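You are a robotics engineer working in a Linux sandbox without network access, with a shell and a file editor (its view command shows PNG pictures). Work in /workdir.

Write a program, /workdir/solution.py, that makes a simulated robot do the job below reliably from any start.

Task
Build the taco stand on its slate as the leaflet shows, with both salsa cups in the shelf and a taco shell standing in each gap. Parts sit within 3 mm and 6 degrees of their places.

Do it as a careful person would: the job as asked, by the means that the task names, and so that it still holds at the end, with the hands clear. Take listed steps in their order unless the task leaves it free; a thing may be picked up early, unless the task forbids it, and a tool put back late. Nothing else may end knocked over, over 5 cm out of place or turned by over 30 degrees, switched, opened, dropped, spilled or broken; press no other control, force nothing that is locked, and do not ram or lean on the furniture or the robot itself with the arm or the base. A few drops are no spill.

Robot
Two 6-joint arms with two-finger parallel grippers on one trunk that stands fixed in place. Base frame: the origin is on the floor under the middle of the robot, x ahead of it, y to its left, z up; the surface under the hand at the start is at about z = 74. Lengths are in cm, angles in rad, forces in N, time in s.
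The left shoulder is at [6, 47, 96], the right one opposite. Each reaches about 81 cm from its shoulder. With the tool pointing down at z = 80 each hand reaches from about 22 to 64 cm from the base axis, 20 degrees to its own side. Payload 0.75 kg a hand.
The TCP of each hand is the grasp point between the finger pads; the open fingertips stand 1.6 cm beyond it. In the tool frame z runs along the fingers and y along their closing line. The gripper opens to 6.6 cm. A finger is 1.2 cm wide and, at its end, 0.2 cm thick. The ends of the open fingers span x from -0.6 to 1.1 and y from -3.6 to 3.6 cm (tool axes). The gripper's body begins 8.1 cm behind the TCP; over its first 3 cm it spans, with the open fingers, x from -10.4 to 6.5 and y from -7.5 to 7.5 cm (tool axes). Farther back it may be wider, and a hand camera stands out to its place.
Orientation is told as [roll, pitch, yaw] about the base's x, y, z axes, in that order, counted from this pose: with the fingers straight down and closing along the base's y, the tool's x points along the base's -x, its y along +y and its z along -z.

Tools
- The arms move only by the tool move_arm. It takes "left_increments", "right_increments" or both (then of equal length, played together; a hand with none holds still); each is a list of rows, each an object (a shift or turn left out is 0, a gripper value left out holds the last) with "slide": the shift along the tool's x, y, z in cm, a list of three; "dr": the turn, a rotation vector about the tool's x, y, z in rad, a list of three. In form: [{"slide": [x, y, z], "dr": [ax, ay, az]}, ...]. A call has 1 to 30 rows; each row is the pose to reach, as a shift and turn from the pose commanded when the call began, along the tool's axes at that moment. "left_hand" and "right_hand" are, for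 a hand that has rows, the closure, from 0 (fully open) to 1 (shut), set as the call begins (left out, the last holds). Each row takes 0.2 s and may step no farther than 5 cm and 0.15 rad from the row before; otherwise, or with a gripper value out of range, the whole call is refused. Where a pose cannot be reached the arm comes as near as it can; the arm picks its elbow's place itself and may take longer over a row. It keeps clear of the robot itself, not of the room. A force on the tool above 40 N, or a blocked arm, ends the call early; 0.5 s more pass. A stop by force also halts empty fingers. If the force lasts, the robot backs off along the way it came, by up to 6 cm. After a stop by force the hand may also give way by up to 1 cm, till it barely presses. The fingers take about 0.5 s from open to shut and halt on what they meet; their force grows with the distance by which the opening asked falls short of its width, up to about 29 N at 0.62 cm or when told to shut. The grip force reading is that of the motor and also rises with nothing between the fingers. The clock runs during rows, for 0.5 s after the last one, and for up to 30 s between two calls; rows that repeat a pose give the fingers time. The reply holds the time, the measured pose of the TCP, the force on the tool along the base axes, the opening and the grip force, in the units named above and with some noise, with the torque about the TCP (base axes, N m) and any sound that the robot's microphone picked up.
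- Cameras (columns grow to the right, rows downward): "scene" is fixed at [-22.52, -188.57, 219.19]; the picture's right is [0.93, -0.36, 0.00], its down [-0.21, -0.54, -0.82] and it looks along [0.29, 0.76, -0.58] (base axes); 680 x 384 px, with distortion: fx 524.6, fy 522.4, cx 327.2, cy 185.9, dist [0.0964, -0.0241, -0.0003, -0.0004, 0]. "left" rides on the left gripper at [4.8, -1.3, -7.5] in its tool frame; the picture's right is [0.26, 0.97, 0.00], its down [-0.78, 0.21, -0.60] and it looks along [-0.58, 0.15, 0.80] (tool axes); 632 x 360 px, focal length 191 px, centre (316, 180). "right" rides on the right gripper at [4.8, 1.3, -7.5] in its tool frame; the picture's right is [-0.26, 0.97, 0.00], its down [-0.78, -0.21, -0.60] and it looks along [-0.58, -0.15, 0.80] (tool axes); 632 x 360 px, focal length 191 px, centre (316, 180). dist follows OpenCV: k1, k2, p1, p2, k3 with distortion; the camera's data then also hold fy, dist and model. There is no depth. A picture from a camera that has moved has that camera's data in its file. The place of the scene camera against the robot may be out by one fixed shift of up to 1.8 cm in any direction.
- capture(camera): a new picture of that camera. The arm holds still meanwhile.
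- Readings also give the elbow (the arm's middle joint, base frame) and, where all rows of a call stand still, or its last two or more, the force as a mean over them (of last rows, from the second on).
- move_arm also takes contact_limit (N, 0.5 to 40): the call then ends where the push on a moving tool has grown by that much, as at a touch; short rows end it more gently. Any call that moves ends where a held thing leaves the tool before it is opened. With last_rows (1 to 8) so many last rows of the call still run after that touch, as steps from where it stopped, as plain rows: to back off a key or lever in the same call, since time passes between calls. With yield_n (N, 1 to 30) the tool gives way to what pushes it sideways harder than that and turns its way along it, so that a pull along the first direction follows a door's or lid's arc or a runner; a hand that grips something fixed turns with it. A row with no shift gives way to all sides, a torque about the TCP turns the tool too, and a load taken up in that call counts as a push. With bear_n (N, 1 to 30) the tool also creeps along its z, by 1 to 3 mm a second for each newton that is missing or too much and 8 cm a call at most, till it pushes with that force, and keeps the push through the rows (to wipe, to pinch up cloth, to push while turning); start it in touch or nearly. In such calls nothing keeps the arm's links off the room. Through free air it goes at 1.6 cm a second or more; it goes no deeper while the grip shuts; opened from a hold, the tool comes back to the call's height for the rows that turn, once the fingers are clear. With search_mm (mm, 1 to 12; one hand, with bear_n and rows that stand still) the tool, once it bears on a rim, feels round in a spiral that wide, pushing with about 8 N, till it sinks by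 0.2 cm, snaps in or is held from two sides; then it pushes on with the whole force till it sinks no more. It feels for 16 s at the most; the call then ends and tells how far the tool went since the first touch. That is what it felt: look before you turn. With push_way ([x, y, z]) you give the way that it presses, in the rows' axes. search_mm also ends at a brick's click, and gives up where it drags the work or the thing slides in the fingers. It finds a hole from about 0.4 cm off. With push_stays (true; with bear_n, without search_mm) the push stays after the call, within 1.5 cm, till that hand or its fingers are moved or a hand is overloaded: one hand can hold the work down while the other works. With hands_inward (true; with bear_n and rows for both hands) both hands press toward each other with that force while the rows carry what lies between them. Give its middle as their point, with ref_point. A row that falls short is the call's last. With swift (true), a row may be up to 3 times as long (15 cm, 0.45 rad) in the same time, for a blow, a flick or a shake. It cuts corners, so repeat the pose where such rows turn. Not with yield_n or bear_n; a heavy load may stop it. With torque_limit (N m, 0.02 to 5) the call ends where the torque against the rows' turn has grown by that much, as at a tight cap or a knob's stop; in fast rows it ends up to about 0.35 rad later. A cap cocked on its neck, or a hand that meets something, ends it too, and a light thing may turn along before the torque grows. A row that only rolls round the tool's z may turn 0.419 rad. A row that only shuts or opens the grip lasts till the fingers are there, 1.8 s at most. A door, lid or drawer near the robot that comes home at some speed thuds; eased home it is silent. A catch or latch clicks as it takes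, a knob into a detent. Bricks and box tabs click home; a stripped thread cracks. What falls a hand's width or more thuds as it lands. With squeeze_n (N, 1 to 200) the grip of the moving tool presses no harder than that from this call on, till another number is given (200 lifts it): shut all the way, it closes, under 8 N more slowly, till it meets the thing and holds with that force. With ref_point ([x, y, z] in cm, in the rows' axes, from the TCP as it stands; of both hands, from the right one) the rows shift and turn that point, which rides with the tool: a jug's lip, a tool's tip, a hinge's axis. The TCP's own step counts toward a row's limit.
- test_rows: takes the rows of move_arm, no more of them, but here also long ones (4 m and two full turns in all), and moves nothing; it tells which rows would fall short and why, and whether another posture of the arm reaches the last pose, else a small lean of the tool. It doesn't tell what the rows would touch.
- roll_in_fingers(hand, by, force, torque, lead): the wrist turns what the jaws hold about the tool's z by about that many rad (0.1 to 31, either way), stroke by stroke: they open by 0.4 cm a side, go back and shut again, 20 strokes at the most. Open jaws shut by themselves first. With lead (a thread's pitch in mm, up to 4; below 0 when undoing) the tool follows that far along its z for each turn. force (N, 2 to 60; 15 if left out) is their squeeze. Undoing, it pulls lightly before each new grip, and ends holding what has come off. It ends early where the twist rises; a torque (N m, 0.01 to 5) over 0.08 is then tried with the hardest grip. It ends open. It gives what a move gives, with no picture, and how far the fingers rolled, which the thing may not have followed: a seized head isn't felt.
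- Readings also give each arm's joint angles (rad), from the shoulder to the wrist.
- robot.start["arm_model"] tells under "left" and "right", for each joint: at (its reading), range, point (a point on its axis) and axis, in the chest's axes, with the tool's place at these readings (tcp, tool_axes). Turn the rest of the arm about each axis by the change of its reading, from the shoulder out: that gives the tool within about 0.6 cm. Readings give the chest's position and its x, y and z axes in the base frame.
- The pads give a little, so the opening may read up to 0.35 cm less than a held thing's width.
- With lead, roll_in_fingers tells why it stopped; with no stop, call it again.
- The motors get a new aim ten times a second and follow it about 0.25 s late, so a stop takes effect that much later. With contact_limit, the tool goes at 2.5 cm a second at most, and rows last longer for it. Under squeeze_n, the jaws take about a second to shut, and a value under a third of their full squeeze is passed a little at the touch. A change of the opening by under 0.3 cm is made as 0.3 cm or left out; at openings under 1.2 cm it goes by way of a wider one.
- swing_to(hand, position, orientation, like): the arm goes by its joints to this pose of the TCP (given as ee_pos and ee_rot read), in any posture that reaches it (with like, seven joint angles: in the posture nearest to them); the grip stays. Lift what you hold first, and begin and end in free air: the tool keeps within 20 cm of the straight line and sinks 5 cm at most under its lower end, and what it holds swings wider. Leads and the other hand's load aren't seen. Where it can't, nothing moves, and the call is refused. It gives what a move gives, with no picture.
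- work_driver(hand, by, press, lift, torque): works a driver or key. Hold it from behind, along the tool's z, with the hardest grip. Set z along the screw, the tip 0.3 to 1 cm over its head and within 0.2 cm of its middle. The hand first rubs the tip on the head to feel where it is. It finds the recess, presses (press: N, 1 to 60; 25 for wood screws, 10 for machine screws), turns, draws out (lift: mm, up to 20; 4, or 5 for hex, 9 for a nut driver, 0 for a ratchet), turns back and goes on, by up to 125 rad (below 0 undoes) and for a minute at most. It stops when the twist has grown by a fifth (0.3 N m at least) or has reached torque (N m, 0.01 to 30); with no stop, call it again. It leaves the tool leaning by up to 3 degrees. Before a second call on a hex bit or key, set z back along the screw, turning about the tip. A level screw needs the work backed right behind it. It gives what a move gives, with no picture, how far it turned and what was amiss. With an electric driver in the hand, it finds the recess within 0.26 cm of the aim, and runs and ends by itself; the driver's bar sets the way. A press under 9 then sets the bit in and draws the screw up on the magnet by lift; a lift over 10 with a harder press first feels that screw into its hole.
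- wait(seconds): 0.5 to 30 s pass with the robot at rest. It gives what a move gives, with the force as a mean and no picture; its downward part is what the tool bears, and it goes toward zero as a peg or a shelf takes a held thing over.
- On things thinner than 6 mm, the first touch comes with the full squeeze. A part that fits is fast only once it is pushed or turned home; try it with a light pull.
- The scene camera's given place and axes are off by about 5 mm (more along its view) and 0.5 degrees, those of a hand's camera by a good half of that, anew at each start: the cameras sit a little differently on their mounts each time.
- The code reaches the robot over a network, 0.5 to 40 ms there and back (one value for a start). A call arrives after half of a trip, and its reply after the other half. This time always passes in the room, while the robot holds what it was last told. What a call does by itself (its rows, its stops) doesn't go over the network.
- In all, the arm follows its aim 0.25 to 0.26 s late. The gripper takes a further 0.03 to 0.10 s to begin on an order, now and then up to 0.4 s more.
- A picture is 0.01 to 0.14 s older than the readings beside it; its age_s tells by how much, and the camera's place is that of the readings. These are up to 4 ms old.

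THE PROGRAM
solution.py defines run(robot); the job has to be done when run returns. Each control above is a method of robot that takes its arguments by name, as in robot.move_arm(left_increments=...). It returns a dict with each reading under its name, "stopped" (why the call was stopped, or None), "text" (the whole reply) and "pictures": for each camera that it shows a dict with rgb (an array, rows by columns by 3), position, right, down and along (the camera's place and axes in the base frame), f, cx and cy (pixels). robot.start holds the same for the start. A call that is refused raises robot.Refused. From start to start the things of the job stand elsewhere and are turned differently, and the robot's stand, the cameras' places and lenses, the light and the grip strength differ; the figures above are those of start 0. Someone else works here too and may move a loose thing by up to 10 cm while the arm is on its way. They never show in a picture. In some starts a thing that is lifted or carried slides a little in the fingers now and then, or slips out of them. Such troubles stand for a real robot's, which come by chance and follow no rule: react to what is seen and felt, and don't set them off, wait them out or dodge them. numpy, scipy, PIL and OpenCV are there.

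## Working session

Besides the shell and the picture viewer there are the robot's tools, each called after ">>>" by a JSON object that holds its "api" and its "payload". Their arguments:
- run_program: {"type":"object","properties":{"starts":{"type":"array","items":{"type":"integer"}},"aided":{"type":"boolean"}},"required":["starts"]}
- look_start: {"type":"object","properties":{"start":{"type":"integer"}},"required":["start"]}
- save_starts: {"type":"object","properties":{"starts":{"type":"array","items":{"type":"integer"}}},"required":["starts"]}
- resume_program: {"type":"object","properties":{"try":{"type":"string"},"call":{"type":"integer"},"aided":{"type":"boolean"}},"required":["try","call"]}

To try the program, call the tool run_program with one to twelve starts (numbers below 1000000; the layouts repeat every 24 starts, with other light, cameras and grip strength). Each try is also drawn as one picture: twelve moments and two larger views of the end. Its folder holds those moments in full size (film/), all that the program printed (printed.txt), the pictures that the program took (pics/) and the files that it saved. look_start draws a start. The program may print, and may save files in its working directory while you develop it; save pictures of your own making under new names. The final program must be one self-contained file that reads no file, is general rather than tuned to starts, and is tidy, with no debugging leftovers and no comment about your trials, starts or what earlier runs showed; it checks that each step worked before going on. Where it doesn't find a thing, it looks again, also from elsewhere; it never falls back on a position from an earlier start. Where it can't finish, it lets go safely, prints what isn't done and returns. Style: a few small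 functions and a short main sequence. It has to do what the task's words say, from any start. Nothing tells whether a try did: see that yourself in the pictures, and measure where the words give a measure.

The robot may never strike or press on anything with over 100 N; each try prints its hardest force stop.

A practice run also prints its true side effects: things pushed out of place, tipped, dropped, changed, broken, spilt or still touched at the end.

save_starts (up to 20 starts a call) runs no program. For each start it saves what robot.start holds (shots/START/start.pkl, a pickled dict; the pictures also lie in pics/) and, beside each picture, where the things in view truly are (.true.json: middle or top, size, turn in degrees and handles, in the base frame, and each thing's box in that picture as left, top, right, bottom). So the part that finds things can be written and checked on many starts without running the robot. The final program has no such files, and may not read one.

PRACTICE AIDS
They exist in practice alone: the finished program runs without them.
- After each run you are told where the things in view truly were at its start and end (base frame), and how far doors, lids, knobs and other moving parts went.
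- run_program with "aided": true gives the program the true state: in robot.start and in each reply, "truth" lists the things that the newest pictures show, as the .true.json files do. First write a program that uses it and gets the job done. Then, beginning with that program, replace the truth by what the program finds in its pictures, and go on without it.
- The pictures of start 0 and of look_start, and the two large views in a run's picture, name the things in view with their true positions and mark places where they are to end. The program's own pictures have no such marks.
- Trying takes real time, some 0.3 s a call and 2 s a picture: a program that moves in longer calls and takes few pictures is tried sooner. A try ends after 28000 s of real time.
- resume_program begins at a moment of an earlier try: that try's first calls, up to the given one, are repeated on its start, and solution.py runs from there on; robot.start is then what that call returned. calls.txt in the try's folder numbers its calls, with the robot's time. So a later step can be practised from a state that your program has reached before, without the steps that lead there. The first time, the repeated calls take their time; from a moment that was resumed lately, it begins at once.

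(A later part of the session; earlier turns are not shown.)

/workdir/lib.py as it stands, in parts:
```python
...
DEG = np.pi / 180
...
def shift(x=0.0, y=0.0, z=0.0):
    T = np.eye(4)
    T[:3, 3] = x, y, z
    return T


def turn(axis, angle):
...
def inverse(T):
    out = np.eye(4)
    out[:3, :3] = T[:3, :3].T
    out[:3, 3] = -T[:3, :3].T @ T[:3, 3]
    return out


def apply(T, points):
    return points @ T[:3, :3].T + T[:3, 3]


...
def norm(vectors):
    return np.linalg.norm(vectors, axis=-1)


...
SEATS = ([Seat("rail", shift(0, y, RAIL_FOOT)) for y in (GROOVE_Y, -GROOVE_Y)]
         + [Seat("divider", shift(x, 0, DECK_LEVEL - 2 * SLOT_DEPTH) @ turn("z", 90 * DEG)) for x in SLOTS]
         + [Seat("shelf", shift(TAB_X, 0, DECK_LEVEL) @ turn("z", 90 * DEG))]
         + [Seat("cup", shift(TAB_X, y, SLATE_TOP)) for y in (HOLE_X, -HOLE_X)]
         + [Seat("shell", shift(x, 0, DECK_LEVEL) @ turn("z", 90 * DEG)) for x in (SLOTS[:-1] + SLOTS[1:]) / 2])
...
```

>>> {"api": "run_program", "payload": {"starts": [156,157,158,159,160,161,162,163,164,165,166,167]}}

```text
start 156: the program ran to its end; ended at 1070 s after 621 calls; force stops 0; side effects: none; picture: runs/023_start156/film.png
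truly, at the start (base frame, cm): slate base middle [54.0, -7.9, 74.8], turned -84.0 degrees; slotted rail middle [29.6, -2.7, 76.7], turned -82.0 degrees; slotted rail middle [33.8, -2.1, 76.7], turned -82.0 degrees; green divider middle [58.2, 29.1, 78.0], turned 7.0 degrees; green divider middle [58.7, 25.3, 78.0], turned 7.0 degrees; green divider middle [59.1, 21.5, 78.0], turned 7.0 degrees; green divider middle [59.6, 17.8, 78.0], turned 7.0 degrees; green divider middle [60.1, 14.0, 78.0], turned 7.0 degrees; red cup shelf middle [45.9, 21.1, 75.6], turned -7.0 degrees; salsa cup middle [36.0, -26.6, 76.5], turned -125.0 degrees; salsa cup middle [39.7, -35.5, 76.5], turned 99.0 degrees; taco shell middle [51.4, -30.3, 77.1], turned -80.0 degrees; taco shell middle [51.6, -38.4, 77.1], turned -79.0 degrees; taco shell middle [59.3, -51.9, 77.1], turned -164.0 degrees; taco shell middle [36.9, -53.0, 77.1], turned -88.0 degrees; rail rack middle [31.7, -2.4, 74.8], turned 8.0 degrees
truly, at the end (base frame, cm): slate base middle [54.0, -7.9, 74.8], turned -84.0 degrees; slotted rail middle [56.2, -7.7, 76.9], turned -84.0 degrees; slotted rail middle [51.9, -8.2, 76.9], turned -84.0 degrees; green divider middle [54.2, -9.0, 79.0], turned -174.0 degrees; green divider middle [53.7, -4.4, 79.0], turned -174.0 degrees; green divider middle [52.8, 4.7, 79.0], turned 6.0 degrees; green divider middle [53.2, 0.2, 79.0], turned 6.0 degrees; green divider middle [54.7, -13.6, 79.0], turned -174.0 degrees; red cup shelf middle [55.2, -18.7, 78.6], turned -84.0 degrees; salsa cup middle [60.4, -18.1, 78.1], turned 69.0 degrees; salsa cup middle [49.8, -19.2, 78.1], turned 150.0 degrees; taco shell middle [54.3, -11.2, 81.3], turned -84.0 degrees; taco shell middle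 [53.9, -6.7, 81.3], turned 95.0 degrees; taco shell middle [53.0, 2.5, 81.3], turned -85.0 degrees; taco shell middle [53.5, -2.2, 81.3], turned 96.0 degrees; shelf rest middle [45.9, 21.1, 74.6], turned -97.0 degrees
The taco stand is built.

start 157: the program ran to its end; ended at 1079 s after 626 calls; force stops 0; side effects: none; picture: runs/023_start157/film.png
truly, at the start (base frame, cm): slate base middle [51.3, -0.5, 74.8], turned 81.0 degrees; slotted rail middle [23.9, 0.6, 76.7], turned -87.0 degrees; slotted rail middle [28.1, 0.8, 76.7], turned -87.0 degrees; green divider middle [59.5, 38.6, 78.0], turned -23.0 degrees; green divider middle [58.0, 35.1, 78.0], turned -23.0 degrees; green divider middle [56.5, 31.6, 78.0], turned -23.0 degrees; green divider middle [55.1, 28.1, 78.0], turned -23.0 degrees; green divider middle [53.6, 24.6, 78.0], turned -23.0 degrees; red cup shelf middle [36.4, 30.2, 75.6], turned 31.0 degrees; salsa cup middle [26.0, -34.8, 76.5], turned -173.0 degrees; salsa cup middle [25.0, -42.8, 76.5], turned -52.0 degrees; taco shell middle [28.5, -24.6, 77.1], turned 45.0 degrees; taco shell middle [55.4, -30.6, 77.1], turned -98.0 degrees; taco shell middle [42.0, -44.2, 77.1], turned 99.0 degrees; taco shell middle [53.5, -42.6, 77.1], turned -166.0 degrees; shelf rest middle [36.4, 30.2, 74.6], turned -59.0 degrees
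truly, at the end (base frame, cm): slate base middle [51.3, -0.5, 74.8], turned 81.0 degrees; slotted rail middle [49.2, -0.1, 76.9], turned -99.0 degrees; slotted rail middle [53.5, -0.8, 76.9], turned -99.0 degrees; green divider middle [53.3, 12.2, 79.0], turned -8.0 degrees; green divider middle [52.6, 7.7, 79.0], turned -8.0 degrees; green divider middle [51.9, 3.1, 79.0], turned -9.0 degrees; green divider middle [51.2, -1.4, 79.0], turned 171.0 degrees; green divider middle [50.5, -6.0, 79.0], turned 172.0 degrees; red cup shelf middle [49.7, -11.2, 78.6], turned 82.0 degrees; salsa cup middle [54.9, -12.0, 78.1], turned 45.0 degrees; salsa cup middle [44.4, -10.4, 78.1], turned 90.0 degrees; taco shell middle [52.2, 5.4, 81.3], turned 82.0 degrees; taco shell middle [50.8, -3.7, 81.3], turned -99.0 degrees; taco shell middle [51.6, 0.9, 81.3], turned -99.0 degrees; taco shell middle [52.9, 9.8, 81.3], turned 82.0 degrees; shelf rest middle [36.4, 30.3, 74.6], turned -59.0 degrees
The taco stand is built.

start 158: the program ran to its end; ended at 1226 s after 716 calls; force stops 0; side effects: none; picture: runs/023_start158/film.png
truly, at the start (base frame, cm): slate base middle [50.4, -8.7, 74.8], turned -94.0 degrees; slotted rail middle [28.2, -11.2, 76.7], turned -79.0 degrees; slotted rail middle [32.3, -10.4, 76.7], turned -79.0 degrees; green divider middle [47.3, 30.7, 78.0], turned 5.0 degrees; green divider middle [47.6, 26.9, 78.0], turned 5.0 degrees; green divider middle [47.9, 23.1, 78.0], turned 5.0 degrees; green divider middle [48.2, 19.3, 78.0], turned 5.0 degrees; green divider middle [48.5, 15.5, 78.0], turned 5.0 degrees; red cup shelf middle [26.9, 17.8, 75.6], turned -13.0 degrees; salsa cup middle [24.9, -50.6, 76.5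], turned -136.0 degrees; salsa cup middle [24.1, -34.7, 76.5], turned 154.0 degrees; taco shell middle [53.9, -36.0, 77.1], turned -92.0 degrees; taco shell middle [39.0, -38.5, 77.1], turned 83.0 degrees; taco shell middle [49.2, -56.1, 77.1], turned 12.0 degrees; taco shell middle [37.3, -52.5, 77.1], turned 56.0 degrees; rail rack middle [30.2, -10.8, 74.8], turned 11.0 degrees
truly, at the end (base frame, cm): slate base middle [50.4, -8.7, 74.8], turned -94.0 degrees; slotted rail middle [48.2, -8.5, 76.9], turned -94.0 degrees; slotted rail middle [52.6, -8.8, 76.9], turned -94.0 degrees; green divider middle [50.0, -14.3, 79.0], turned 176.0 degrees; green divider middle [50.3, -9.7, 79.0], turned 176.0 degrees; green divider middle [50.7, -5.1, 79.0], turned 176.0 degrees; green divider middle [51.0, -0.5, 79.0], turned -4.0 degrees; green divider middle [51.4, 4.1, 79.0], turned -4.0 degrees; red cup shelf middle [49.6, -19.4, 78.6], turned -95.0 degrees; salsa cup middle [44.3, -19.0, 78.1], turned -97.0 degrees; salsa cup middle [54.9, -19.8, 78.1], turned 17.0 degrees; taco shell middle [50.6, -7.3, 81.3], turned -94.0 degrees; taco shell middle [50.2, -12.0, 81.3], turned -94.0 degrees; taco shell middle [51.1, 1.8, 81.3], turned -94.0 degrees; taco shell middle [50.8, -2.9, 81.3], turned -95.0 degrees; shelf rest middle [27.0, 17.7, 74.6], turned -103.0 degrees
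Setback: the shell is not where it was
The taco stand is built.

start 159: the program ran to its end; ended at 1051 s after 612 calls; force stops 0; side effects: none; picture: runs/023_start159/film.png
truly, at the start (base frame, cm): slate base middle [44.9, -2.3, 74.8], turned -91.0 degrees; slotted rail middle [23.9, -0.9, 76.7], turned -96.0 degrees; slotted rail middle [28.1, -1.3, 76.7], turned -96.0 degrees; green divider middle [49.0, 34.2, 78.0], turned -6.0 degrees; green divider middle [48.6, 30.4, 78.0], turned -6.0 degrees; green divider middle [48.2, 26.6, 78.0], turned -6.0 degrees; green divider middle [47.8, 22.9, 78.0], turned -6.0 degrees; green divider middle [47.4, 19.1, 78.0], turned -6.0 degrees; red cup shelf middle [32.8, 25.6, 75.6], turned 20.0 degrees; salsa cup middle [35.8, -31.3, 76.5], turned 65.0 degrees; salsa cup middle [27.0, -39.2, 76.5], turned -118.0 degrees; taco shell middle [45.1, -24.3, 77.1], turned -98.0 degrees; taco shell middle [49.3, -35.6, 77.1], turned -107.0 degrees; taco shell middle [26.7, -23.7, 77.1], turned 152.0 degrees; taco shell middle [60.3, -50.9, 77.1], turned -111.0 degrees; shelf rest middle [32.8, 25.6, 74.6], turned -70.0 degrees
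truly, at the end (base frame, cm): slate base middle [44.9, -2.3, 74.8], turned -91.0 degrees; slotted rail middle [42.7, -2.4, 76.9], turned -91.0 degrees; slotted rail middle [47.1, -2.4, 76.9], turned -91.0 degrees; green divider middle [45.2, 10.4, 79.0], turned 179.0 degrees; green divider middle [44.8, -8.0, 79.0], turned 179.0 degrees; red cup shelf middle [44.7, -13.2, 78.6], turned -91.0 degrees; salsa cup middle [50.2, -13.2, 78.1], turned 132.0 degrees; salsa cup middle [39.4, -13.0, 78.1], turned -57.0 degrees; taco shell middle [45.0, 3.4, 81.3], turned 89.0 degrees; taco shell middle [44.9, -5.6, 81.3], turned 89.0 degrees; taco shell middle [45.1, 8.0, 81.3], turned -91.0 degrees; taco shell middle [45.2, -1.1, 81.3], turned -91.0 degrees; shelf rest middle [32.6, 25.5, 74.6], turned -70.0 degrees; divider rack middle [48.1, 26.5, 74.8], turned -96.0 degrees
The taco stand is built.

start 160: the program ran to its end; ended at 1069 s after 605 calls; force stops 0; side effects: none; picture: runs/023_start160/film.png
truly, at the start (base frame, cm): slate base middle [46.1, -8.9, 74.8], turned -84.0 degrees; slotted rail middle [26.0, -6.7, 76.7], turned -104.0 degrees; slotted rail middle [30.0, -7.7, 76.7], turned -104.0 degrees; green divider middle [51.3, 30.0, 78.0], turned -1.0 degrees; green divider middle [51.2, 26.2, 78.0], turned -1.0 degrees; green divider middle [51.1, 22.4, 78.0], turned -1.0 degrees; green divider middle [51.1, 18.6, 78.0], turned -1.0 degrees; green divider middle [51.0, 14.8, 78.0], turned -1.0 degrees; red cup shelf middle [31.1, 17.1, 75.6], turned 5.0 degrees; salsa cup middle [36.9, -51.2, 76.5], turned -109.0 degrees; salsa cup middle [56.2, -55.2, 76.5], turned 5.0 degrees; taco shell middle [41.7, -29.4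, 77.1], turned -95.0 degrees; taco shell middle [62.1, -32.7, 77.1], turned -63.0 degrees; taco shell middle [57.5, -44.9, 77.1], turned -81.0 degrees; taco shell middle [30.7, -30.5, 77.1], turned 177.0 degrees; shelf rest middle [31.1, 17.1, 74.6], turned -85.0 degrees
truly, at the end (base frame, cm): slate base middle [46.1, -8.9, 74.8], turned -84.0 degrees; slotted rail middle [43.9, -9.1, 76.9], turned -84.0 degrees; slotted rail middle [48.3, -8.7, 76.9], turned -84.0 degrees; green divider middle [46.2, -10.0, 79.0], turned -174.0 degrees; green divider middle [46.7, -14.5, 79.0], turned -174.0 degrees; green divider middle [44.8, 3.8, 79.0], turned 6.0 degrees; green divider middle [45.8, -5.4, 79.0], turned -174.0 degrees; red cup shelf middle [47.2, -19.6, 78.6], turned -84.0 degrees; salsa cup middle [41.8, -20.2, 78.1], turned -101.0 degrees; salsa cup middle [52.6, -19.1, 78.1], turned 41.0 degrees; taco shell middle [45.0, 1.5, 81.3], turned 95.0 degrees; taco shell middle [46.3, -12.1, 81.3], turned -84.0 degrees; taco shell middle [45.6, -3.1, 81.3], turned 96.0 degrees; taco shell middle [46.0, -7.7, 81.3], turned 96.0 degrees; shelf rest middle [31.0, 17.0, 74.6], turned -86.0 degrees; divider rack middle [51.1, 22.3, 74.8], turned -91.0 degrees
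The taco stand is built.

start 161: the program ran to its end; ended at 991 s after 586 calls; force stops 0; side effects: none; picture: runs/023_start161/film.png
truly, at the start (base frame, cm): slate base middle [49.6, 0.7, 74.8], turned -83.0 degrees; slotted rail middle [24.8, 0.7, 76.7], turned -93.0 degrees; slotted rail middle [29.0, 0.4, 76.7], turned -93.0 degrees; green divider middle [49.2, 38.6, 78.0], turned 26.0 degrees; green divider middle [50.9, 35.2, 78.0], turned 26.0 degrees; green divider middle [52.5, 31.8, 78.0], turned 26.0 degrees; green divider middle [54.2, 28.4, 78.0], turned 26.0 degrees; green divider middle [55.8, 24.9, 78.0], turned 26.0 degrees; red cup shelf middle [33.4, 27.8, 75.6], turned 28.0 degrees; salsa cup middle [38.3, -27.4, 76.5], turned -73.0 degrees; salsa cup middle [28.7, -31.2, 76.5], turned -129.0 degrees; taco shell middle [54.3, -19.9, 77.1], turned -89.0 degrees; taco shell middle [49.6, -28.7, 77.1], turned -90.0 degrees; taco shell middle [31.2, -39.2, 77.1], turned 74.0 degrees; taco shell middle [60.7, -37.4, 77.1], turned 116.0 degrees; shelf rest middle [33.4, 27.8, 74.6], turned -62.0 degrees
truly, at the end (base frame, cm): slate base middle [49.6, 0.7, 74.8], turned -83.0 degrees; slotted rail middle [47.4, 0.5, 76.9], turned -83.0 degrees; slotted rail middle [51.7, 1.1, 76.9], turned -83.0 degrees; green divider middle [50.3, -4.8, 79.0], turned -172.0 degrees; green divider middle [49.7, -0.2, 79.0], turned 8.0 degrees; green divider middle [47.9, 13.5, 79.0], turned 8.0 degrees; green divider middle [49.1, 4.3, 79.0], turned 8.0 degrees; red cup shelf middle [51.0, -9.9, 78.6], turned 98.0 degrees; salsa cup middle [56.3, -9.3, 78.1], turned 43.0 degrees; salsa cup middle [45.7, -10.5, 78.1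], turned -131.0 degrees; taco shell middle [50.0, -2.5, 81.3], turned -82.0 degrees; taco shell middle [49.4, 1.9, 81.3], turned 97.0 degrees; taco shell middle [48.2, 11.1, 81.3], turned -82.0 degrees; taco shell middle [48.8, 6.6, 81.3], turned 97.0 degrees; divider rack middle [52.6, 31.6, 74.8], turned -64.0 degrees
The taco stand is built.

start 162: the program ran to its end; ended at 1165 s after 679 calls; force stops 0; side effects: none; picture: runs/023_start162/film.png
truly, at the start (base frame, cm): slate base middle [53.1, -5.5, 74.8], turned -89.0 degrees; slotted rail middle [27.3, -10.7, 76.7], turned -82.0 degrees; slotted rail middle [31.5, -10.1, 76.7], turned -82.0 degrees; green divider middle [53.1, 30.8, 78.0], turned 8.0 degrees; green divider middle [53.7, 27.1, 78.0], turned 8.0 degrees; green divider middle [54.2, 23.3, 78.0], turned 8.0 degrees; green divider middle [54.8, 19.5, 78.0], turned 8.0 degrees; green divider middle [55.3, 15.8, 78.0], turned 8.0 degrees; red cup shelf middle [34.4, 15.0, 75.6], turned 1.0 degrees; salsa cup middle [30.7, -34.3, 76.5], turned -178.0 degrees; salsa cup middle [36.3, -49.7, 76.5], turned -96.0 degrees; taco shell middle [47.4, -27.1, 77.1], turned -86.0 degrees; taco shell middle [46.1, -32.9, 77.1], turned -88.0 degrees; taco shell middle [41.4, -40.9, 77.1], turned -63.0 degrees; taco shell middle [67.6, -39.9, 77.1], turned 128.0 degrees; shelf rest middle [34.4, 15.0, 74.6], turned -89.0 degrees
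truly, at the end (base frame, cm): slate base middle [53.1, -5.5, 74.8], turned -89.0 degrees; slotted rail middle [50.9, -5.5, 76.9], turned -89.0 degrees; slotted rail middle [55.3, -5.4, 76.9], turned -89.0 degrees; green divider middle [53.2, -11.0, 79.0], turned -179.0 degrees; green divider middle [53.1, -6.4, 79.0], turned -179.0 degrees; green divider middle [53.0, -1.8, 79.0], turned -179.0 degrees; green divider middle [52.9, 7.4, 79.0], turned 1.0 degrees; green divider middle [53.0, 2.8, 79.0], turned 1.0 degrees; red cup shelf middle [53.2, -16.2, 78.6], turned -89.0 degrees; salsa cup middle [58.5, -16.2, 78.1], turned 20.0 degrees; salsa cup middle [48.0, -16.3, 78.1], turned -66.0 degrees; taco shell middle [53.1, -4.2, 81.3], turned 91.0 degrees; taco shell middle [53.2, -8.8, 81.3], turned 91.0 degrees; taco shell middle [53.1, 0.4, 81.3], turned 90.0 degrees; taco shell middle [52.9, 5.0, 81.3], turned 91.0 degrees; shelf rest middle [34.4, 14.9, 74.6], turned -89.0 degrees
Setback: the cup is not where it was
The taco stand is built.

start 163: the program ran to its end; ended at 1286 s after 730 calls; force stops 0; side effects: none; picture: runs/023_start163/film.png
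truly, at the start (base frame, cm): slate base middle [56.0, -4.2, 74.8], turned 105.0 degrees; slotted rail middle [33.5, -1.1, 76.7], turned -76.0 degrees; slotted rail middle [37.5, -0.1, 76.7], turned -76.0 degrees; green divider middle [58.9, 33.4, 78.0], turned -7.0 degrees; green divider middle [58.5, 29.6, 78.0], turned -7.0 degrees; green divider middle [58.0, 25.8, 78.0], turned -7.0 degrees; green divider middle [57.6, 22.0, 78.0], turned -7.0 degrees; green divider middle [57.2, 18.3, 78.0], turned -7.0 degrees; red cup shelf middle [39.9, 23.4, 75.6], turned 7.0 degrees; salsa cup middle [30.0, -19.6, 76.5], turned 78.0 degrees; salsa cup middle [49.3, -37.5, 76.5], turned 124.0 degrees; taco shell middle [48.1, -27.4, 77.1], turned -71.0 degrees; taco shell middle [65.1, -31.1, 77.1], turned 118.0 degrees; taco shell middle [34.7, -35.1, 77.1], turned 10.0 degrees; taco shell middle [60.8, -49.1, 77.1], turned -49.0 degrees; shelf rest middle [39.9, 23.4, 74.6], turned -83.0 degrees
truly, at the end (base frame, cm): slate base middle [56.0, -4.2, 74.8], turned 105.0 degrees; slotted rail middle [58.1, -3.6, 76.9], turned -75.0 degrees; slotted rail middle [53.8, -4.8, 76.9], turned -75.0 degrees; green divider middle [57.4, -9.6, 79.0], turned -165.0 degrees; green divider middle [56.2, -5.1, 79.0], turned -165.0 degrees; green divider middle [55.0, -0.7, 79.0], turned -165.0 degrees; green divider middle [53.8, 3.8, 79.0], turned 15.0 degrees; green divider middle [52.6, 8.2, 79.0], turned 15.0 degrees; red cup shelf middle [58.7, -14.6, 78.6], turned -75.0 degrees; salsa cup middle [63.8, -13.3, 78.1], turned 16.0 degrees; salsa cup middle [53.6, -16.0, 78.1], turned 21.0 degrees; taco shell middle [56.8, -7.3, 81.3], turned -74.0 degrees; taco shell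 middle [54.4, 1.5, 81.3], turned 105.0 degrees; taco shell middle [53.2, 6.0, 81.3], turned 106.0 degrees; taco shell middle [55.7, -2.8, 81.3], turned -76.0 degrees; shelf rest middle [40.0, 23.4, 74.6], turned -83.0 degrees
Setback: the left arm was stopped: stopped in row 5 (left hand): the held thing left the tool; the commanded pose is now the measured one
Setback: the shell is not where it was
The taco stand is built.

start 164: the program ran to its end; ended at 1062 s after 639 calls; force stops 0; side effects: none; picture: runs/023_start164/film.png
truly, at the start (base frame, cm): slate base middle [51.1, -2.2, 74.8], turned -91.0 degrees; slotted rail middle [28.5, -1.4, 76.7], turned -84.0 degrees; slotted rail middle [32.6, -0.9, 76.7], turned -84.0 degrees; green divider middle [59.8, 36.2, 78.0], turned 2.0 degrees; green divider middle [59.9, 32.4, 78.0], turned 2.0 degrees; green divider middle [60.0, 28.6, 78.0], turned 2.0 degrees; green divider middle [60.1, 24.8, 78.0], turned 2.0 degrees; green divider middle [60.2, 21.0, 78.0], turned 2.0 degrees; red cup shelf middle [47.4, 29.5, 75.6], turned 14.0 degrees; salsa cup middle [37.9, -22.6, 76.5], turned -24.0 degrees; salsa cup middle [33.1, -30.8, 76.5], turned 165.0 degrees; taco shell middle [64.6, -25.9, 77.1], turned 75.0 degrees; taco shell middle [31.9, -45.3, 77.1], turned -176.0 degrees; taco shell middle [64.4, -38.3, 77.1], turned -51.0 degrees; taco shell middle [48.8, -48.1, 77.1], turned 52.0 degrees; rail rack middle [30.6, -1.1, 74.8], turned 6.0 degrees
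truly, at the end (base frame, cm): slate base middle [51.1, -2.2, 74.8], turned -91.0 degrees; slotted rail middle [48.9, -2.2, 76.9], turned -91.0 degrees; slotted rail middle [53.3, -2.3, 76.9], turned -91.0 degrees; green divider middle [51.0, -7.9, 79.0], turned 179.0 degrees; green divider middle [51.1, -3.2, 79.0], turned -1.0 degrees; green divider middle [51.2, 1.4, 79.0], turned -1.0 degrees; green divider middle [51.4, 10.6, 79.0], turned -1.0 degrees; green divider middle [51.3, 6.0, 79.0], turned -1.0 degrees; red cup shelf middle [50.9, -13.0, 78.6], turned -92.0 degrees; salsa cup middle [56.1, -13.3, 78.1], turned -153.0 degrees; salsa cup middle [45.6, -12.8, 78.1], turned -130.0 degrees; taco shell middle [51.1, -0.9, 81.3], turned 89.0 degrees; taco shell middle [51.3, 3.7, 81.3], turned 89.0 degrees; taco shell middle [51.3, 8.2, 81.3], turned 89.0 degrees; taco shell middle [51.1, -5.5, 81.3], turned -91.0 degrees; shelf rest middle [47.3, 29.4, 74.6], turned -76.0 degrees
The taco stand is built.

start 165: the program ran to its end; ended at 1000 s after 589 calls; force stops 0; side effects: none; picture: runs/023_start165/film.png
truly, at the start (base frame, cm): slate base middle [46.5, 3.8, 74.8], turned 84.0 degrees; slotted rail middle [25.4, 7.1, 76.7], turned -94.0 degrees; slotted rail middle [29.6, 6.7, 76.7], turned -94.0 degrees; green divider middle [50.1, 42.7, 78.0], turned -7.0 degrees; green divider middle [49.7, 38.9, 78.0], turned -7.0 degrees; green divider middle [49.2, 35.1, 78.0], turned -7.0 degrees; green divider middle [48.7, 31.4, 78.0], turned -7.0 degrees; green divider middle [48.3, 27.6, 78.0], turned -7.0 degrees; red cup shelf middle [35.4, 36.0, 75.6], turned 20.0 degrees; salsa cup middle [25.7, -15.7, 76.5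], turned 138.0 degrees; salsa cup middle [24.4, -23.0, 76.5], turned 7.0 degrees; taco shell middle [43.3, -22.8, 77.1], turned 130.0 degrees; taco shell middle [46.3, -43.7, 77.1], turned 138.0 degrees; taco shell middle [67.0, -26.8, 77.1], turned 58.0 degrees; taco shell middle [27.9, -36.2, 77.1], turned -107.0 degrees; rail rack middle [27.5, 6.9, 74.8], turned -4.0 degrees
truly, at the end (base frame, cm): slate base middle [46.5, 3.8, 74.8], turned 84.0 degrees; slotted rail middle [44.4, 4.0, 76.9], turned -96.0 degrees; slotted rail middle [48.7, 3.6, 76.9], turned -96.0 degrees; green divider middle [47.9, 16.5, 79.0], turned -6.0 degrees; green divider middle [46.0, -1.8, 79.0], turned 174.0 degrees; red cup shelf middle [45.3, -7.0, 78.6], turned 84.0 degrees; salsa cup middle [50.6, -7.6, 78.1], turned 52.0 degrees; salsa cup middle [40.0, -6.3, 78.1], turned 108.0 degrees; taco shell middle [46.2, 0.5, 81.3], turned -96.0 degrees; taco shell middle [47.7, 14.1, 81.3], turned -97.0 degrees; taco shell middle [46.7, 5.1, 81.3], turned 83.0 degrees; taco shell middle [47.1, 9.6, 81.3], turned -97.0 degrees; shelf rest middle [35.4, 36.0, 74.6], turned -70.0 degrees; divider rack middle [49.2, 35.0, 74.8], turned -97.0 degrees; rail rack middle [27.7, 6.9, 74.8], turned -5.0 degrees
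The taco stand is built.

start 166: the program ran to its end; ended at 1282 s after 735 calls; force stops 0; side effects: none; picture: runs/023_start166/film.png
truly, at the start (base frame, cm): slate base middle [56.4, 0.6, 74.8], turned -98.0 degrees; slotted rail middle [34.0, -0.9, 76.7], turned -80.0 degrees; slotted rail middle [38.2, -0.2, 76.7], turned -80.0 degrees; green divider middle [60.1, 41.9, 78.0], turned 17.0 degrees; green divider middle [61.2, 38.3, 78.0], turned 17.0 degrees; green divider middle [62.4, 34.7, 78.0], turned 17.0 degrees; green divider middle [63.5, 31.0, 78.0], turned 17.0 degrees; green divider middle [64.6, 27.4, 78.0], turned 17.0 degrees; red cup shelf middle [46.7, 33.6, 75.6], turned 4.0 degrees; salsa cup middle [42.5, -24.4, 76.5], turned -24.0 degrees; salsa cup middle [48.9, -20.8, 76.5], turned 90.0 degrees; taco shell middle [60.6, -33.9, 77.1], turned -86.0 degrees; taco shell middle [63.2, -27.4, 77.1], turned -87.0 degrees; taco shell middle [45.6, -39.9, 77.1], turned -131.0 degrees; taco shell middle [61.6, -48.9, 77.1], turned 18.0 degrees; rail rack middle [36.1, -0.5, 74.8], turned 10.0 degrees
truly, at the end (base frame, cm): slate base middle [56.4, 0.6, 74.8], turned -98.0 degrees; slotted rail middle [54.2, 0.8, 76.9], turned -98.0 degrees; slotted rail middle [58.5, 0.2, 76.9], turned -98.0 degrees; green divider middle [55.5, -5.1, 79.0], turned 172.0 degrees; green divider middle [56.2, -0.5, 79.0], turned -8.0 degrees; green divider middle [56.8, 4.1, 79.0], turned -8.0 degrees; green divider middle [58.1, 13.2, 79.0], turned -8.0 degrees; green divider middle [57.4, 8.6, 79.0], turned -8.0 degrees; red cup shelf middle [54.8, -10.2, 78.6], turned -99.0 degrees; salsa cup middle [59.9, -11.1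, 78.1], turned 49.0 degrees; salsa cup middle [49.5, -9.4, 78.1], turned -133.0 degrees; taco shell middle [55.9, -2.7, 81.3], turned -99.0 degrees; taco shell middle [56.5, 1.9, 81.3], turned 82.0 degrees; taco shell middle [57.9, 11.0, 81.3], turned 82.0 degrees; taco shell middle [57.1, 6.3, 81.3], turned -98.0 degrees; shelf rest middle [46.6, 33.6, 74.6], turned -86.0 degrees
Setback: the shell is not where it was
The taco stand is built.

start 167: the program ran to its end; ended at 1044 s after 597 calls; force stops 0; side effects: none; picture: runs/023_start167/film.png
truly, at the start (base frame, cm): slate base middle [52.7, -15.0, 74.8], turned 77.0 degrees; slotted rail middle [29.0, -11.0, 76.7], turned -73.0 degrees; slotted rail middle [33.0, -9.8, 76.7], turned -73.0 degrees; green divider middle [53.6, 25.4, 78.0], turned -26.0 degrees; green divider middle [51.9, 22.0, 78.0], turned -26.0 degrees; green divider middle [50.2, 18.6, 78.0], turned -26.0 degrees; green divider middle [48.6, 15.2, 78.0], turned -26.0 degrees; green divider middle [46.9, 11.8, 78.0], turned -26.0 degrees; red cup shelf middle [35.9, 13.5, 75.6], turned -6.0 degrees; salsa cup middle [44.3, -36.8, 76.5], turned 80.0 degrees; salsa cup middle [25.7, -37.1, 76.5], turned 54.0 degrees; taco shell middle [30.4, -51.9, 77.1], turned -118.0 degrees; taco shell middle [55.7, -38.3, 77.1], turned -102.0 degrees; taco shell middle [50.6, -47.6, 77.1], turned -77.0 degrees; taco shell middle [57.0, -63.9, 77.1], turned -52.0 degrees; shelf rest middle [35.9, 13.5, 74.6], turned -96.0 degrees
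truly, at the end (base frame, cm): slate base middle [52.7, -15.0, 74.8], turned 77.0 degrees; slotted rail middle [50.6, -14.4, 76.9], turned -103.0 degrees; slotted rail middle [54.9, -15.4, 76.9], turned -103.0 degrees; green divider middle [51.4, -20.3, 79.0], turned 167.0 degrees; green divider middle [52.5, -15.9, 79.0], turned 167.0 degrees; green divider middle [53.5, -11.4, 79.0], turned 167.0 degrees; green divider middle [54.6, -6.9, 79.0], turned 167.0 degrees; green divider middle [55.6, -2.5, 79.0], turned -13.0 degrees; red cup shelf middle [50.3, -25.4, 78.6], turned -103.0 degrees; salsa cup middle [55.5, -26.7, 78.1], turned 138.0 degrees; salsa cup middle [45.1, -24.2, 78.1], turned 113.0 degrees; taco shell middle [55.2, -4.8, 81.3], turned 76.0 degrees; taco shell middle [53.1, -13.7, 81.3], turned 77.0 degrees; taco shell middle [52.0, -18.2, 81.3], turned 77.0 degrees; taco shell middle [54.2, -9.3, 81.3], turned -103.0 degrees; shelf rest middle [35.9, 13.5, 74.6], turned -96.0 degrees
The taco stand is built.
```

```bash
cd /workdir; ls runs/023_start156 runs/023_start156/film; ls runs/023_start156/pics | head -5; ls runs/023_start156/pics | wc -l; head -c 600 runs/023_start156/calls.txt; cp solution.py tmp/solution_023.py; df -h . | tail -1
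```

```text
runs/023_start156:
calls.txt
film
film.png
pics
printed.txt
solution.py

runs/023_start156/film:
00_0s.png
01_36s.png
02_89s.png
03_131s.png
04_185s.png
05_262s.png
06_328s.png
07_465s.png
08_642s.png
09_791s.png
10_928s.png
11_1070s.png
000_left.json
000_left.png
000_right.json
000_right.png
000_scene.json
420
1 0.8 s move_arm
2 1.5 s move_arm
3 5.2 s move_arm
4 7.7 s move_arm
5 11.5 s move_arm
6 11.5 s capture
7 14.0 s move_arm
8 14.0 s capture
9 16.8 s move_arm
10 16.8 s capture
11 19.1 s move_arm
12 19.1 s capture
13 21.3 s move_arm
14 21.3 s capture
15 24.2 s move_arm
16 27.8 s move_arm
17 27.8 s capture
18 30.5 s move_arm
19 30.6 s capture
20 34.3 s move_arm
21 34.3 s capture
22 36.5 s move_arm
23 36.5 s capture
24 38.8 s move_arm
25 38.8 s capture
26 42.2 s move_arm
27 42.2 s capture
28 45.3 s move_arm
29 60.3 s move_arm
30 64.2 s move_arm
31 64.2 s capture
32 65.2 s move_arm
33 68.1 s move_ar/dev/vda        252G  9.1G   73G  12% /
```

View /workdir/runs/023_start163/film.png

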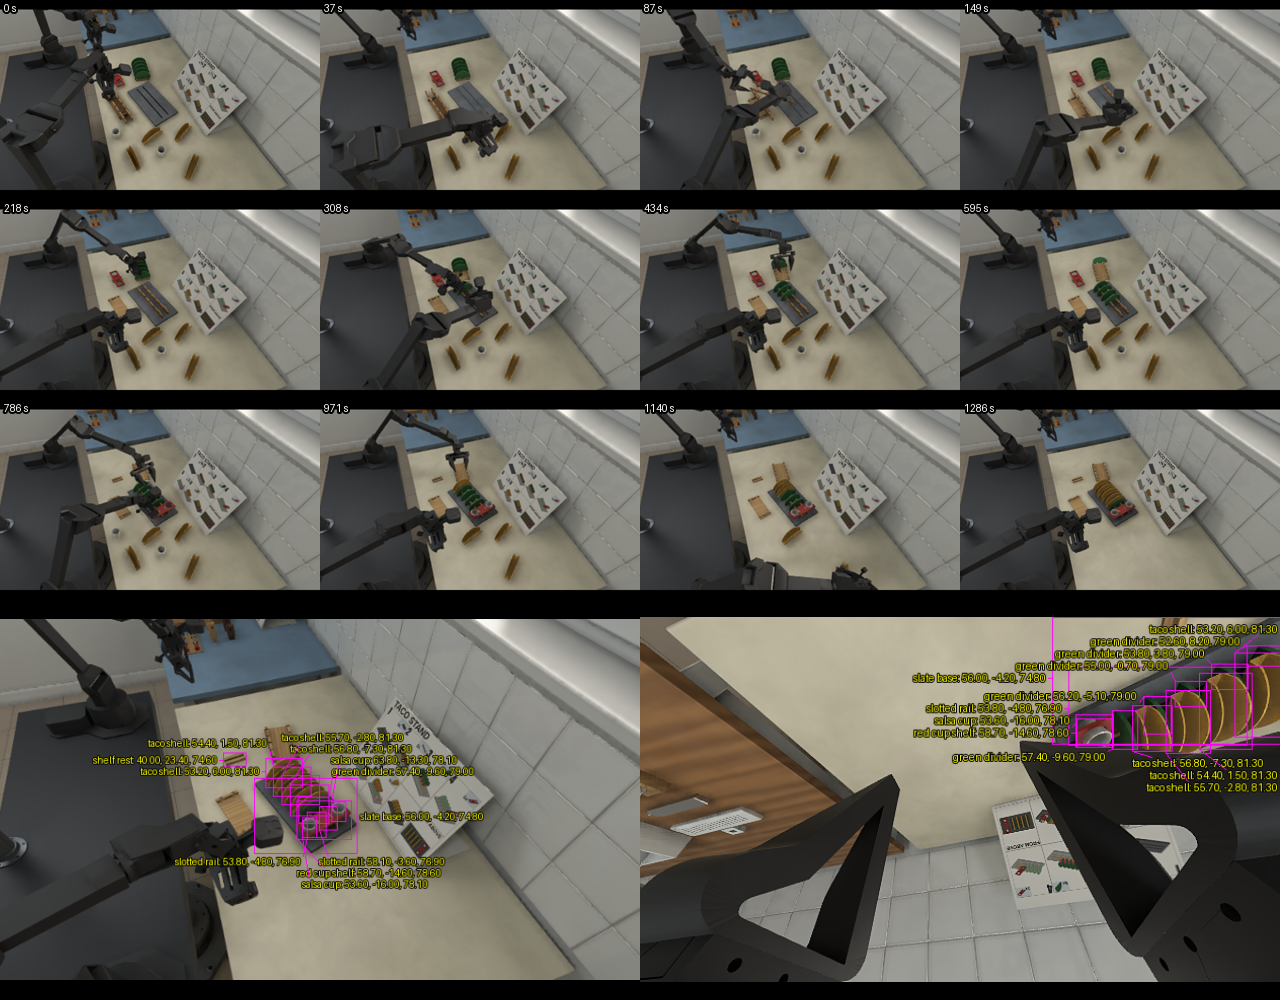

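```bash
cd /workdir; cat > meas.py <<'EOF'
"""offsets of printed true end positions: lines 'start; slate x y yaw; r x y yaw; d ..; h (shelf) ..; c ..; s ..'"""
from lib import *
import sys
K=dict(r='rail',d='divider',h='shelf',c='cup',s='shell')
for line in open(sys.argv[1]):
    f=[p.split() for p in line.strip().split(';')]; n=f[0][0]; sx,sy,syaw=map(float,f[1]); T=[(K[p[0]],*map(float,p[1:])) for p in f[2:]]
    def errs(dx,dy,da):
        P=shift(sx+dx,sy+dy,74)@turn('z',(syaw+da)*DEG); P=P@turn('z',np.pi*(P[1,0]>0)); out=[]
        for t in T:
            q=apply(inverse(P),np.array([t[1],t[2],74]))[:2]
            seat=min((s for s in SEATS if s.kind==t[0]),key=lambda s:norm(s.local[:2,3]-q))
            a=0 if t[0]=='cup' else (t[3]-syaw-da-(90 if t[0]=='divider' else 0)+90)%180-90
            out.append((*(q-seat.local[:2,3]),a))
        return np.array(out)
    fixed=np.array([t[0] in('divider','shelf') for t in T])
    da=min(np.linspace(-.5,.5,21),key=lambda a:np.var(errs(0,0,a)[fixed,1])+(a/10)**2*.3)
    E,R=errs(0,0,da),errs(0,0,0)
    print(n,len(T),'refined',' '.join('%s %.2f'%(k,max(norm(e[:2]) for e,t in zip(E,T) if t[0]==k)) for k in K.values()),'| raw max %.2f'%norm(R[:,:2]).max(),'angle %.1f'%abs(E[:,2]).max(),
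          '| cups',[tuple(np.round(e[:2],2).tolist()) for e,t in zip(E,T) if t[0]=='cup'])
EOF
cat > tmp/m023.txt <<'EOF'
156;54.0 -7.9 -84;r 56.2 -7.7 -84;r 51.9 -8.2 -84;d 54.2 -9.0 -174;d 53.7 -4.4 -174;d 52.8 4.7 6;d 53.2 0.2 6;d 54.7 -13.6 -174;h 55.2 -18.7 -84;c 60.4 -18.1;c 49.8 -19.2;s 54.3 -11.2 -84;s 53.9 -6.7 95;s 53.0 2.5 -85;s 53.5 -2.2 96
157;51.3 -0.5 81;r 49.2 -0.1 -99;r 53.5 -0.8 -99;d 53.3 12.2 -8;d 52.6 7.7 -8;d 51.9 3.1 -9;d 51.2 -1.4 171;d 50.5 -6.0 172;h 49.7 -11.2 82;c 54.9 -12.0;c 44.4 -10.4;s 52.2 5.4 82;s 50.8 -3.7 -99;s 51.6 0.9 -99;s 52.9 9.8 82
158;50.4 -8.7 -94;r 48.2 -8.5 -94;r 52.6 -8.8 -94;d 50.0 -14.3 176;d 50.3 -9.7 176;d 50.7 -5.1 176;d 51.0 -0.5 -4;d 51.4 4.1 -4;h 49.6 -19.4 -95;c 44.3 -19.0;c 54.9 -19.8;s 50.6 -7.3 -94;s 50.2 -12.0 -94;s 51.1 1.8 -94;s 50.8 -2.9 -95
159;44.9 -2.3 -91;r 42.7 -2.4 -91;r 47.1 -2.4 -91;d 45.2 10.4 179;d 44.8 -8.0 179;h 44.7 -13.2 -91;c 50.2 -13.2;c 39.4 -13.0;s 45.0 3.4 89;s 44.9 -5.6 89;s 45.1 8.0 -91;s 45.2 -1.1 -91
160;46.1 -8.9 -84;r 43.9 -9.1 -84;r 48.3 -8.7 -84;d 46.2 -10.0 -174;d 46.7 -14.5 -174;d 44.8 3.8 6;d 45.8 -5.4 -174;h 47.2 -19.6 -84;c 41.8 -20.2;c 52.6 -19.1;s 45.0 1.5 95;s 46.3 -12.1 -84;s 45.6 -3.1 96;s 46.0 -7.7 96
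161;49.6 0.7 -83;r 47.4 0.5 -83;r 51.7 1.1 -83;d 50.3 -4.8 -172;d 49.7 -0.2 8;d 47.9 13.5 8;d 49.1 4.3 8;h 51.0 -9.9 98;c 56.3 -9.3;c 45.7 -10.5;s 50.0 -2.5 -82;s 49.4 1.9 97;s 48.2 11.1 -82;s 48.8 6.6 97
162;53.1 -5.5 -89;r 50.9 -5.5 -89;r 55.3 -5.4 -89;d 53.2 -11.0 -179;d 53.1 -6.4 -179;d 53.0 -1.8 -179;d 52.9 7.4 1;d 53.0 2.8 1;h 53.2 -16.2 -89;c 58.5 -16.2;c 48.0 -16.3;s 53.1 -4.2 91;s 53.2 -8.8 91;s 53.1 0.4 90;s 52.9 5.0 91
163;56.0 -4.2 105;r 58.1 -3.6 -75;r 53.8 -4.8 -75;d 57.4 -9.6 -165;d 56.2 -5.1 -165;d 55.0 -0.7 -165;d 53.8 3.8 15;d 52.6 8.2 15;h 58.7 -14.6 -75;c 63.8 -13.3;c 53.6 -16.0;s 56.8 -7.3 -74;s 54.4 1.5 105;s 53.2 6.0 106;s 55.7 -2.8 -76
164;51.1 -2.2 -91;r 48.9 -2.2 -91;r 53.3 -2.3 -91;d 51.0 -7.9 179;d 51.1 -3.2 -1;d 51.2 1.4 -1;d 51.4 10.6 -1;d 51.3 6.0 -1;h 50.9 -13.0 -92;c 56.1 -13.3;c 45.6 -12.8;s 51.1 -0.9 89;s 51.3 3.7 89;s 51.3 8.2 89;s 51.1 -5.5 -91
165;46.5 3.8 84;r 44.4 4.0 -96;r 48.7 3.6 -96;d 47.9 16.5 -6;d 46.0 -1.8 174;h 45.3 -7.0 84;c 50.6 -7.6;c 40.0 -6.3;s 46.2 0.5 -96;s 47.7 14.1 -97;s 46.7 5.1 83;s 47.1 9.6 -97
166;56.4 0.6 -98;r 54.2 0.8 -98;r 58.5 0.2 -98;d 55.5 -5.1 172;d 56.2 -0.5 -8;d 56.8 4.1 -8;d 58.1 13.2 -8;d 57.4 8.6 -8;h 54.8 -10.2 -99;c 59.9 -11.1;c 49.5 -9.4;s 55.9 -2.7 -99;s 56.5 1.9 82;s 57.9 11.0 82;s 57.1 6.3 -98
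167;52.7 -15.0 77;r 50.6 -14.4 -103;r 54.9 -15.4 -103;d 51.4 -20.3 167;d 52.5 -15.9 167;d 53.5 -11.4 167;d 54.6 -6.9 167;d 55.6 -2.5 -13;h 50.3 -25.4 -103;c 55.5 -26.7;c 45.1 -24.2;s 55.2 -4.8 76;s 53.1 -13.7 77;s 52.0 -18.2 77;s 54.2 -9.3 -103
EOF
python meas.py tmp/m023.txt
```

```text
156 14 refined rail 0.11 divider 0.18 shelf 0.10 cup 0.03 shell 0.20 | raw max 0.20 angle 1.0 | cups [(0.01, -0.01), (0.0, -0.03)]
157 14 refined rail 0.10 divider 0.11 shelf 0.06 cup 0.04 shell 0.15 | raw max 0.15 angle 0.8 | cups [(0.01, -0.0), (0.04, 0.02)]
158 14 refined rail 0.07 divider 0.05 shelf 0.07 cup 0.07 shell 0.15 | raw max 0.15 angle 0.7 | cups [(-0.07, 0.01), (-0.07, -0.0)]
159 11 refined rail 0.15 divider 0.10 shelf 0.11 cup 0.21 shell 0.29 | raw max 0.29 angle 0.2 | cups [(-0.01, 0.21), (0.01, 0.05)]
160 13 refined rail 0.03 divider 0.11 shelf 0.04 cup 0.11 shell 0.16 | raw max 0.17 angle 0.9 | cups [(0.0, -0.11), (0.01, 0.11)]
161 13 refined rail 0.14 divider 0.12 shelf 0.11 cup 0.20 shell 0.09 | raw max 0.18 angle 0.6 | cups [(-0.02, 0.03), (-0.2, 0.0)]
162 14 refined rail 0.07 divider 0.11 shelf 0.11 cup 0.10 shell 0.08 | raw max 0.13 angle 0.8 | cups [(-0.03, -0.07), (-0.07, 0.07)]
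163 14 refined rail 0.08 divider 0.11 shelf 0.10 cup 0.14 shell 0.15 | raw max 0.15 angle 1.0 | cups [(0.01, -0.14), (-0.02, -0.05)]
164 14 refined rail 0.05 divider 0.10 shelf 0.03 cup 0.21 shell 0.10 | raw max 0.25 angle 0.8 | cups [(0.19, -0.09), (-0.09, 0.04)]
165 11 refined rail 0.09 divider 0.11 shelf 0.07 cup 0.09 shell 0.15 | raw max 0.18 angle 0.8 | cups [(0.09, -0.01), (-0.06, -0.05)]
166 14 refined rail 0.12 divider 0.20 shelf 0.14 cup 0.37 shell 0.19 | raw max 0.37 angle 1.0 | cups [(0.3, -0.23), (0.06, -0.12)]
167 14 refined rail 0.11 divider 0.16 shelf 0.13 cup 0.12 shell 0.17 | raw max 0.18 angle 0.9 | cups [(-0.04, 0.06), (-0.12, 0.0)]
```

```bash
cd /workdir; cat un.py; cat devlog.py; cat sub.py
```

```text
"""replay of an unaided run from its pictures (needs shots/N/start.pkl)"""
from rp import *
import json,lib
def cam(p): return pose_of(np.c_[p['right'],p['down'],p['along']],p['position'])
class Run:
    def __init__(s,d):
        s.d='runs/'+d; n=d.split('start')[1]; s.start=pickle.load(open(f'shots/{n}/start.pkl','rb'))
        s.mount={k:inverse(tool_reading(s.start,k))@cam(s.start['pictures'][k]) for k in('left','right')}
        s.files=sorted((f for f in glob.glob(s.d+'/pics/*.png') if '/000_' not in f),key=lambda f:int(f.split('/')[-1].split('_')[0]))
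        s.w=World(); s.H={k:Hand(s,s.w,k) for k in('left','right')}
    def reply(s,h,T,width=6.6):
        return {h.side+'_ee_pos':T[:3,3],h.side+'_ee_rot':Rotation.from_matrix((T@inverse(TOOL_DOWN))[:3,:3]).as_euler('xyz'),h.side+'_gripper_width':width,h.side+'_wrist_force':[0,0,0]}
    def view(s,f,width=6.6):
        side=f.split('_')[-1][:-4]; h=s.H[side]; p=json.load(open(f[:-4]+'.json')); p['file']=f
        h.read(s.reply(h,cam(p)@inverse(s.mount[side]),width)); h.other.read(s.reply(h.other,h.other.home)); return View(h,logs.pic(p))
    def index(s,num): return [int(f.split('/')[-1].split('_')[0]) for f in s.files].index(num)
    def tour(s,num=None,n=11):
        k=s.index(num) if num else 0; V=[]
        for f in s.files[k:k+n]: V.append(s.view(f)); V[-1].find_fingers()
        return V
    def show(s,kind=None):
        for t in s.w.things:
            if kind in(None,t.kind): print('   ',t.kind,t.middle(),'yaw %.0f'%np.degrees(np.arctan2(t.pose()[1,0],t.pose()[0,0])),'z',t.pose()[:3,2],t.seat is not None)


# ================= development wrapper (not part of the final program)
import pickle, time, traceback
LIMIT = 14
class Recorder:
    def __init__(s, robot):
        s.robot, s.Refused, s.log, s.t0, s.notes, s.views = robot, robot.Refused, [], time.time(), [], []
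        s.start = s.last = robot.start; s.truth = robot.start.get('truth'); s.log.append(('start', {}, s.pack(robot.start))); s.now = 0; s.shots = 0; s.fresh = []
    def pack(s, r):
        r = dict(r)
        if r.get('pictures'):
            r['pictures'] = {k: {**p, 'rgb': None} for k, p in r['pictures'].items()}
        return r
    def __getattr__(s, name):
        def call(**kw):
            r = getattr(s.robot, name)(**kw); s.log.append((name, kw, s.pack(r)))
            if r.get('truth'): s.truth = r['truth']
            s.now = r.get('time_s', s.now)
            if name != 'capture': s.last = r; s.fresh = []
            else: s.fresh = s.fresh + (r.get('truth') or [])
            if r.get('stopped'): note('STOPPED', r['stopped'])
            if 'heard' in r.get('text', ''): note('SOUND', [l for l in r['text'].split('\n') if 'heard' in l])
            return r
        return call
REC = None
OFFLINE = False
KIND = {'slate base': 'slate', 'slotted rail': 'rail', 'green divider': 'divider', 'red cup shelf': 'shelf', 'salsa cup': 'cup', 'taco shell': 'shell'}
def note(*a):
    line = ('[%d %.0fs] ' % (len(REC.log) - 1, REC.now) if REC else '') + ' '.join(' '.join(map(str, a)).split(' '))
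    line = line.replace('  ', ' ').replace('  ', ' ').replace('[ ', '[')
    if REC: REC.notes.append(line)
    if OFFLINE or not REC: print(line)
def dev_views(views):
    for k, v in enumerate(views):
        REC.views.append((len(REC.log) - len(views) + k, v.camera, [(t.kind, t.pose(), v.matches[t] and v.matches[t].quality) for t in v.matches], [(h.tool.pose(), h.opening) for h in v.world.hands]))
def dev_true(f):
    S = [t for t in REC.fresh if t['name'] == 'slate base']; P = [t for t in REC.fresh if KIND.get(t['name']) == f.part.kind]
    if not S or not P: return ''
    T = shift(*S[0]['centre'][:2], 74) @ turn('z', S[0]['yaw'] * DEG); T = T @ turn('z', np.pi * (T[1, 0] > 0)) @ f.local
    mid = apply(f.offset(), f.part.shape.middle)
    t = min(P, key=lambda t: norm(apply(inverse(T), np.array(t['centre'])) - mid)); p = apply(inverse(T), np.array(t['centre']))
    return 'TRUE %s err %s tilt %s' % (p - f.part.shape.middle, mid - p, t['tilt'])
def dev_check(world):
    T = {(t['name'], tuple(t['centre'])) for n, kw, r in REC.log for t in r.get('truth') or []}; out = []
    for t in world.things:
        c = [norm(apply(t.pose(), t.shape.middle) - p) for n, p in T if KIND.get(n) == t.kind]
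        if c: out.append((round(float(min(c)), 1), t.kind))
    return max(out, default='')
_run = run
def run(robot):
    global REC
    np.set_printoptions(precision=2, suppress=True, linewidth=200)
    REC = Recorder(robot)
    try: _run(REC)
    except Exception: print(traceback.format_exc().strip().split('\n')[-1][:200]); note(traceback.format_exc())
    print('calls', len(REC.log), 'wall %.0f sim %.0f' % (time.time() - REC.t0, REC.now), 'done', sum('DONE' in n for n in REC.notes))
    if not OFFLINE:
        with open('log.pkl', 'wb') as f: pickle.dump(REC.log, f)
        with open('views.pkl', 'wb') as f: pickle.dump(REC.views, f)
        with open('notes.txt', 'w') as f: f.write('\n'.join(REC.notes) + '\n')
def dev_review(world):
    T = {}
    for n, kw, r in REC.log[-14:]:
        for t in r.get('truth') or []: T[(t['name'], tuple(t['centre']))] = t
    S = [t for t in T.values() if t['name'] == 'slate base']
    if not S: return
    P = shift(*S[0]['centre'][:2], 74) @ turn('z', S[0]['yaw'] * DEG); P = P @ turn('z', np.pi * (P[1, 0] > 0)); out = []
    for seat in SEATS:
        mid = apply(seat.local, SHAPES[seat.kind].middle); c = [apply(inverse(P), np.array(t['centre'])) - mid for t in T.values() if KIND.get(t['name']) == seat.kind]
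        est = [apply(inverse(world.slate.pose()), t.middle()) - mid for t in world.things if t.seat is seat]
        out.append('%s%.2f/%.2f' % (seat.kind[0], min(map(norm, c), default=9), norm(est[0]) if est else 9))
    note('REVIEW true/est', *out); print(*[o.split('/')[0] for o in out])
def sub(p,*pairs):
    s=open(p).read()
    for a,b in pairs:
        assert s.count(a)==1,(p,a,s.count(a))
        s=s.replace(a,b)
    open(p,'w').write(s)
```

>>> {"api": "save_starts", "payload": {"starts": [166,159,164]}}

```text
shots/166: start.pkl, pics/000_scene.true.json, pics/000_right.true.json, pics/000_left.true.json
shots/159: start.pkl, pics/000_scene.true.json, pics/000_right.true.json, pics/000_left.true.json
shots/164: start.pkl, pics/000_scene.true.json, pics/000_right.true.json, pics/000_left.true.json
```

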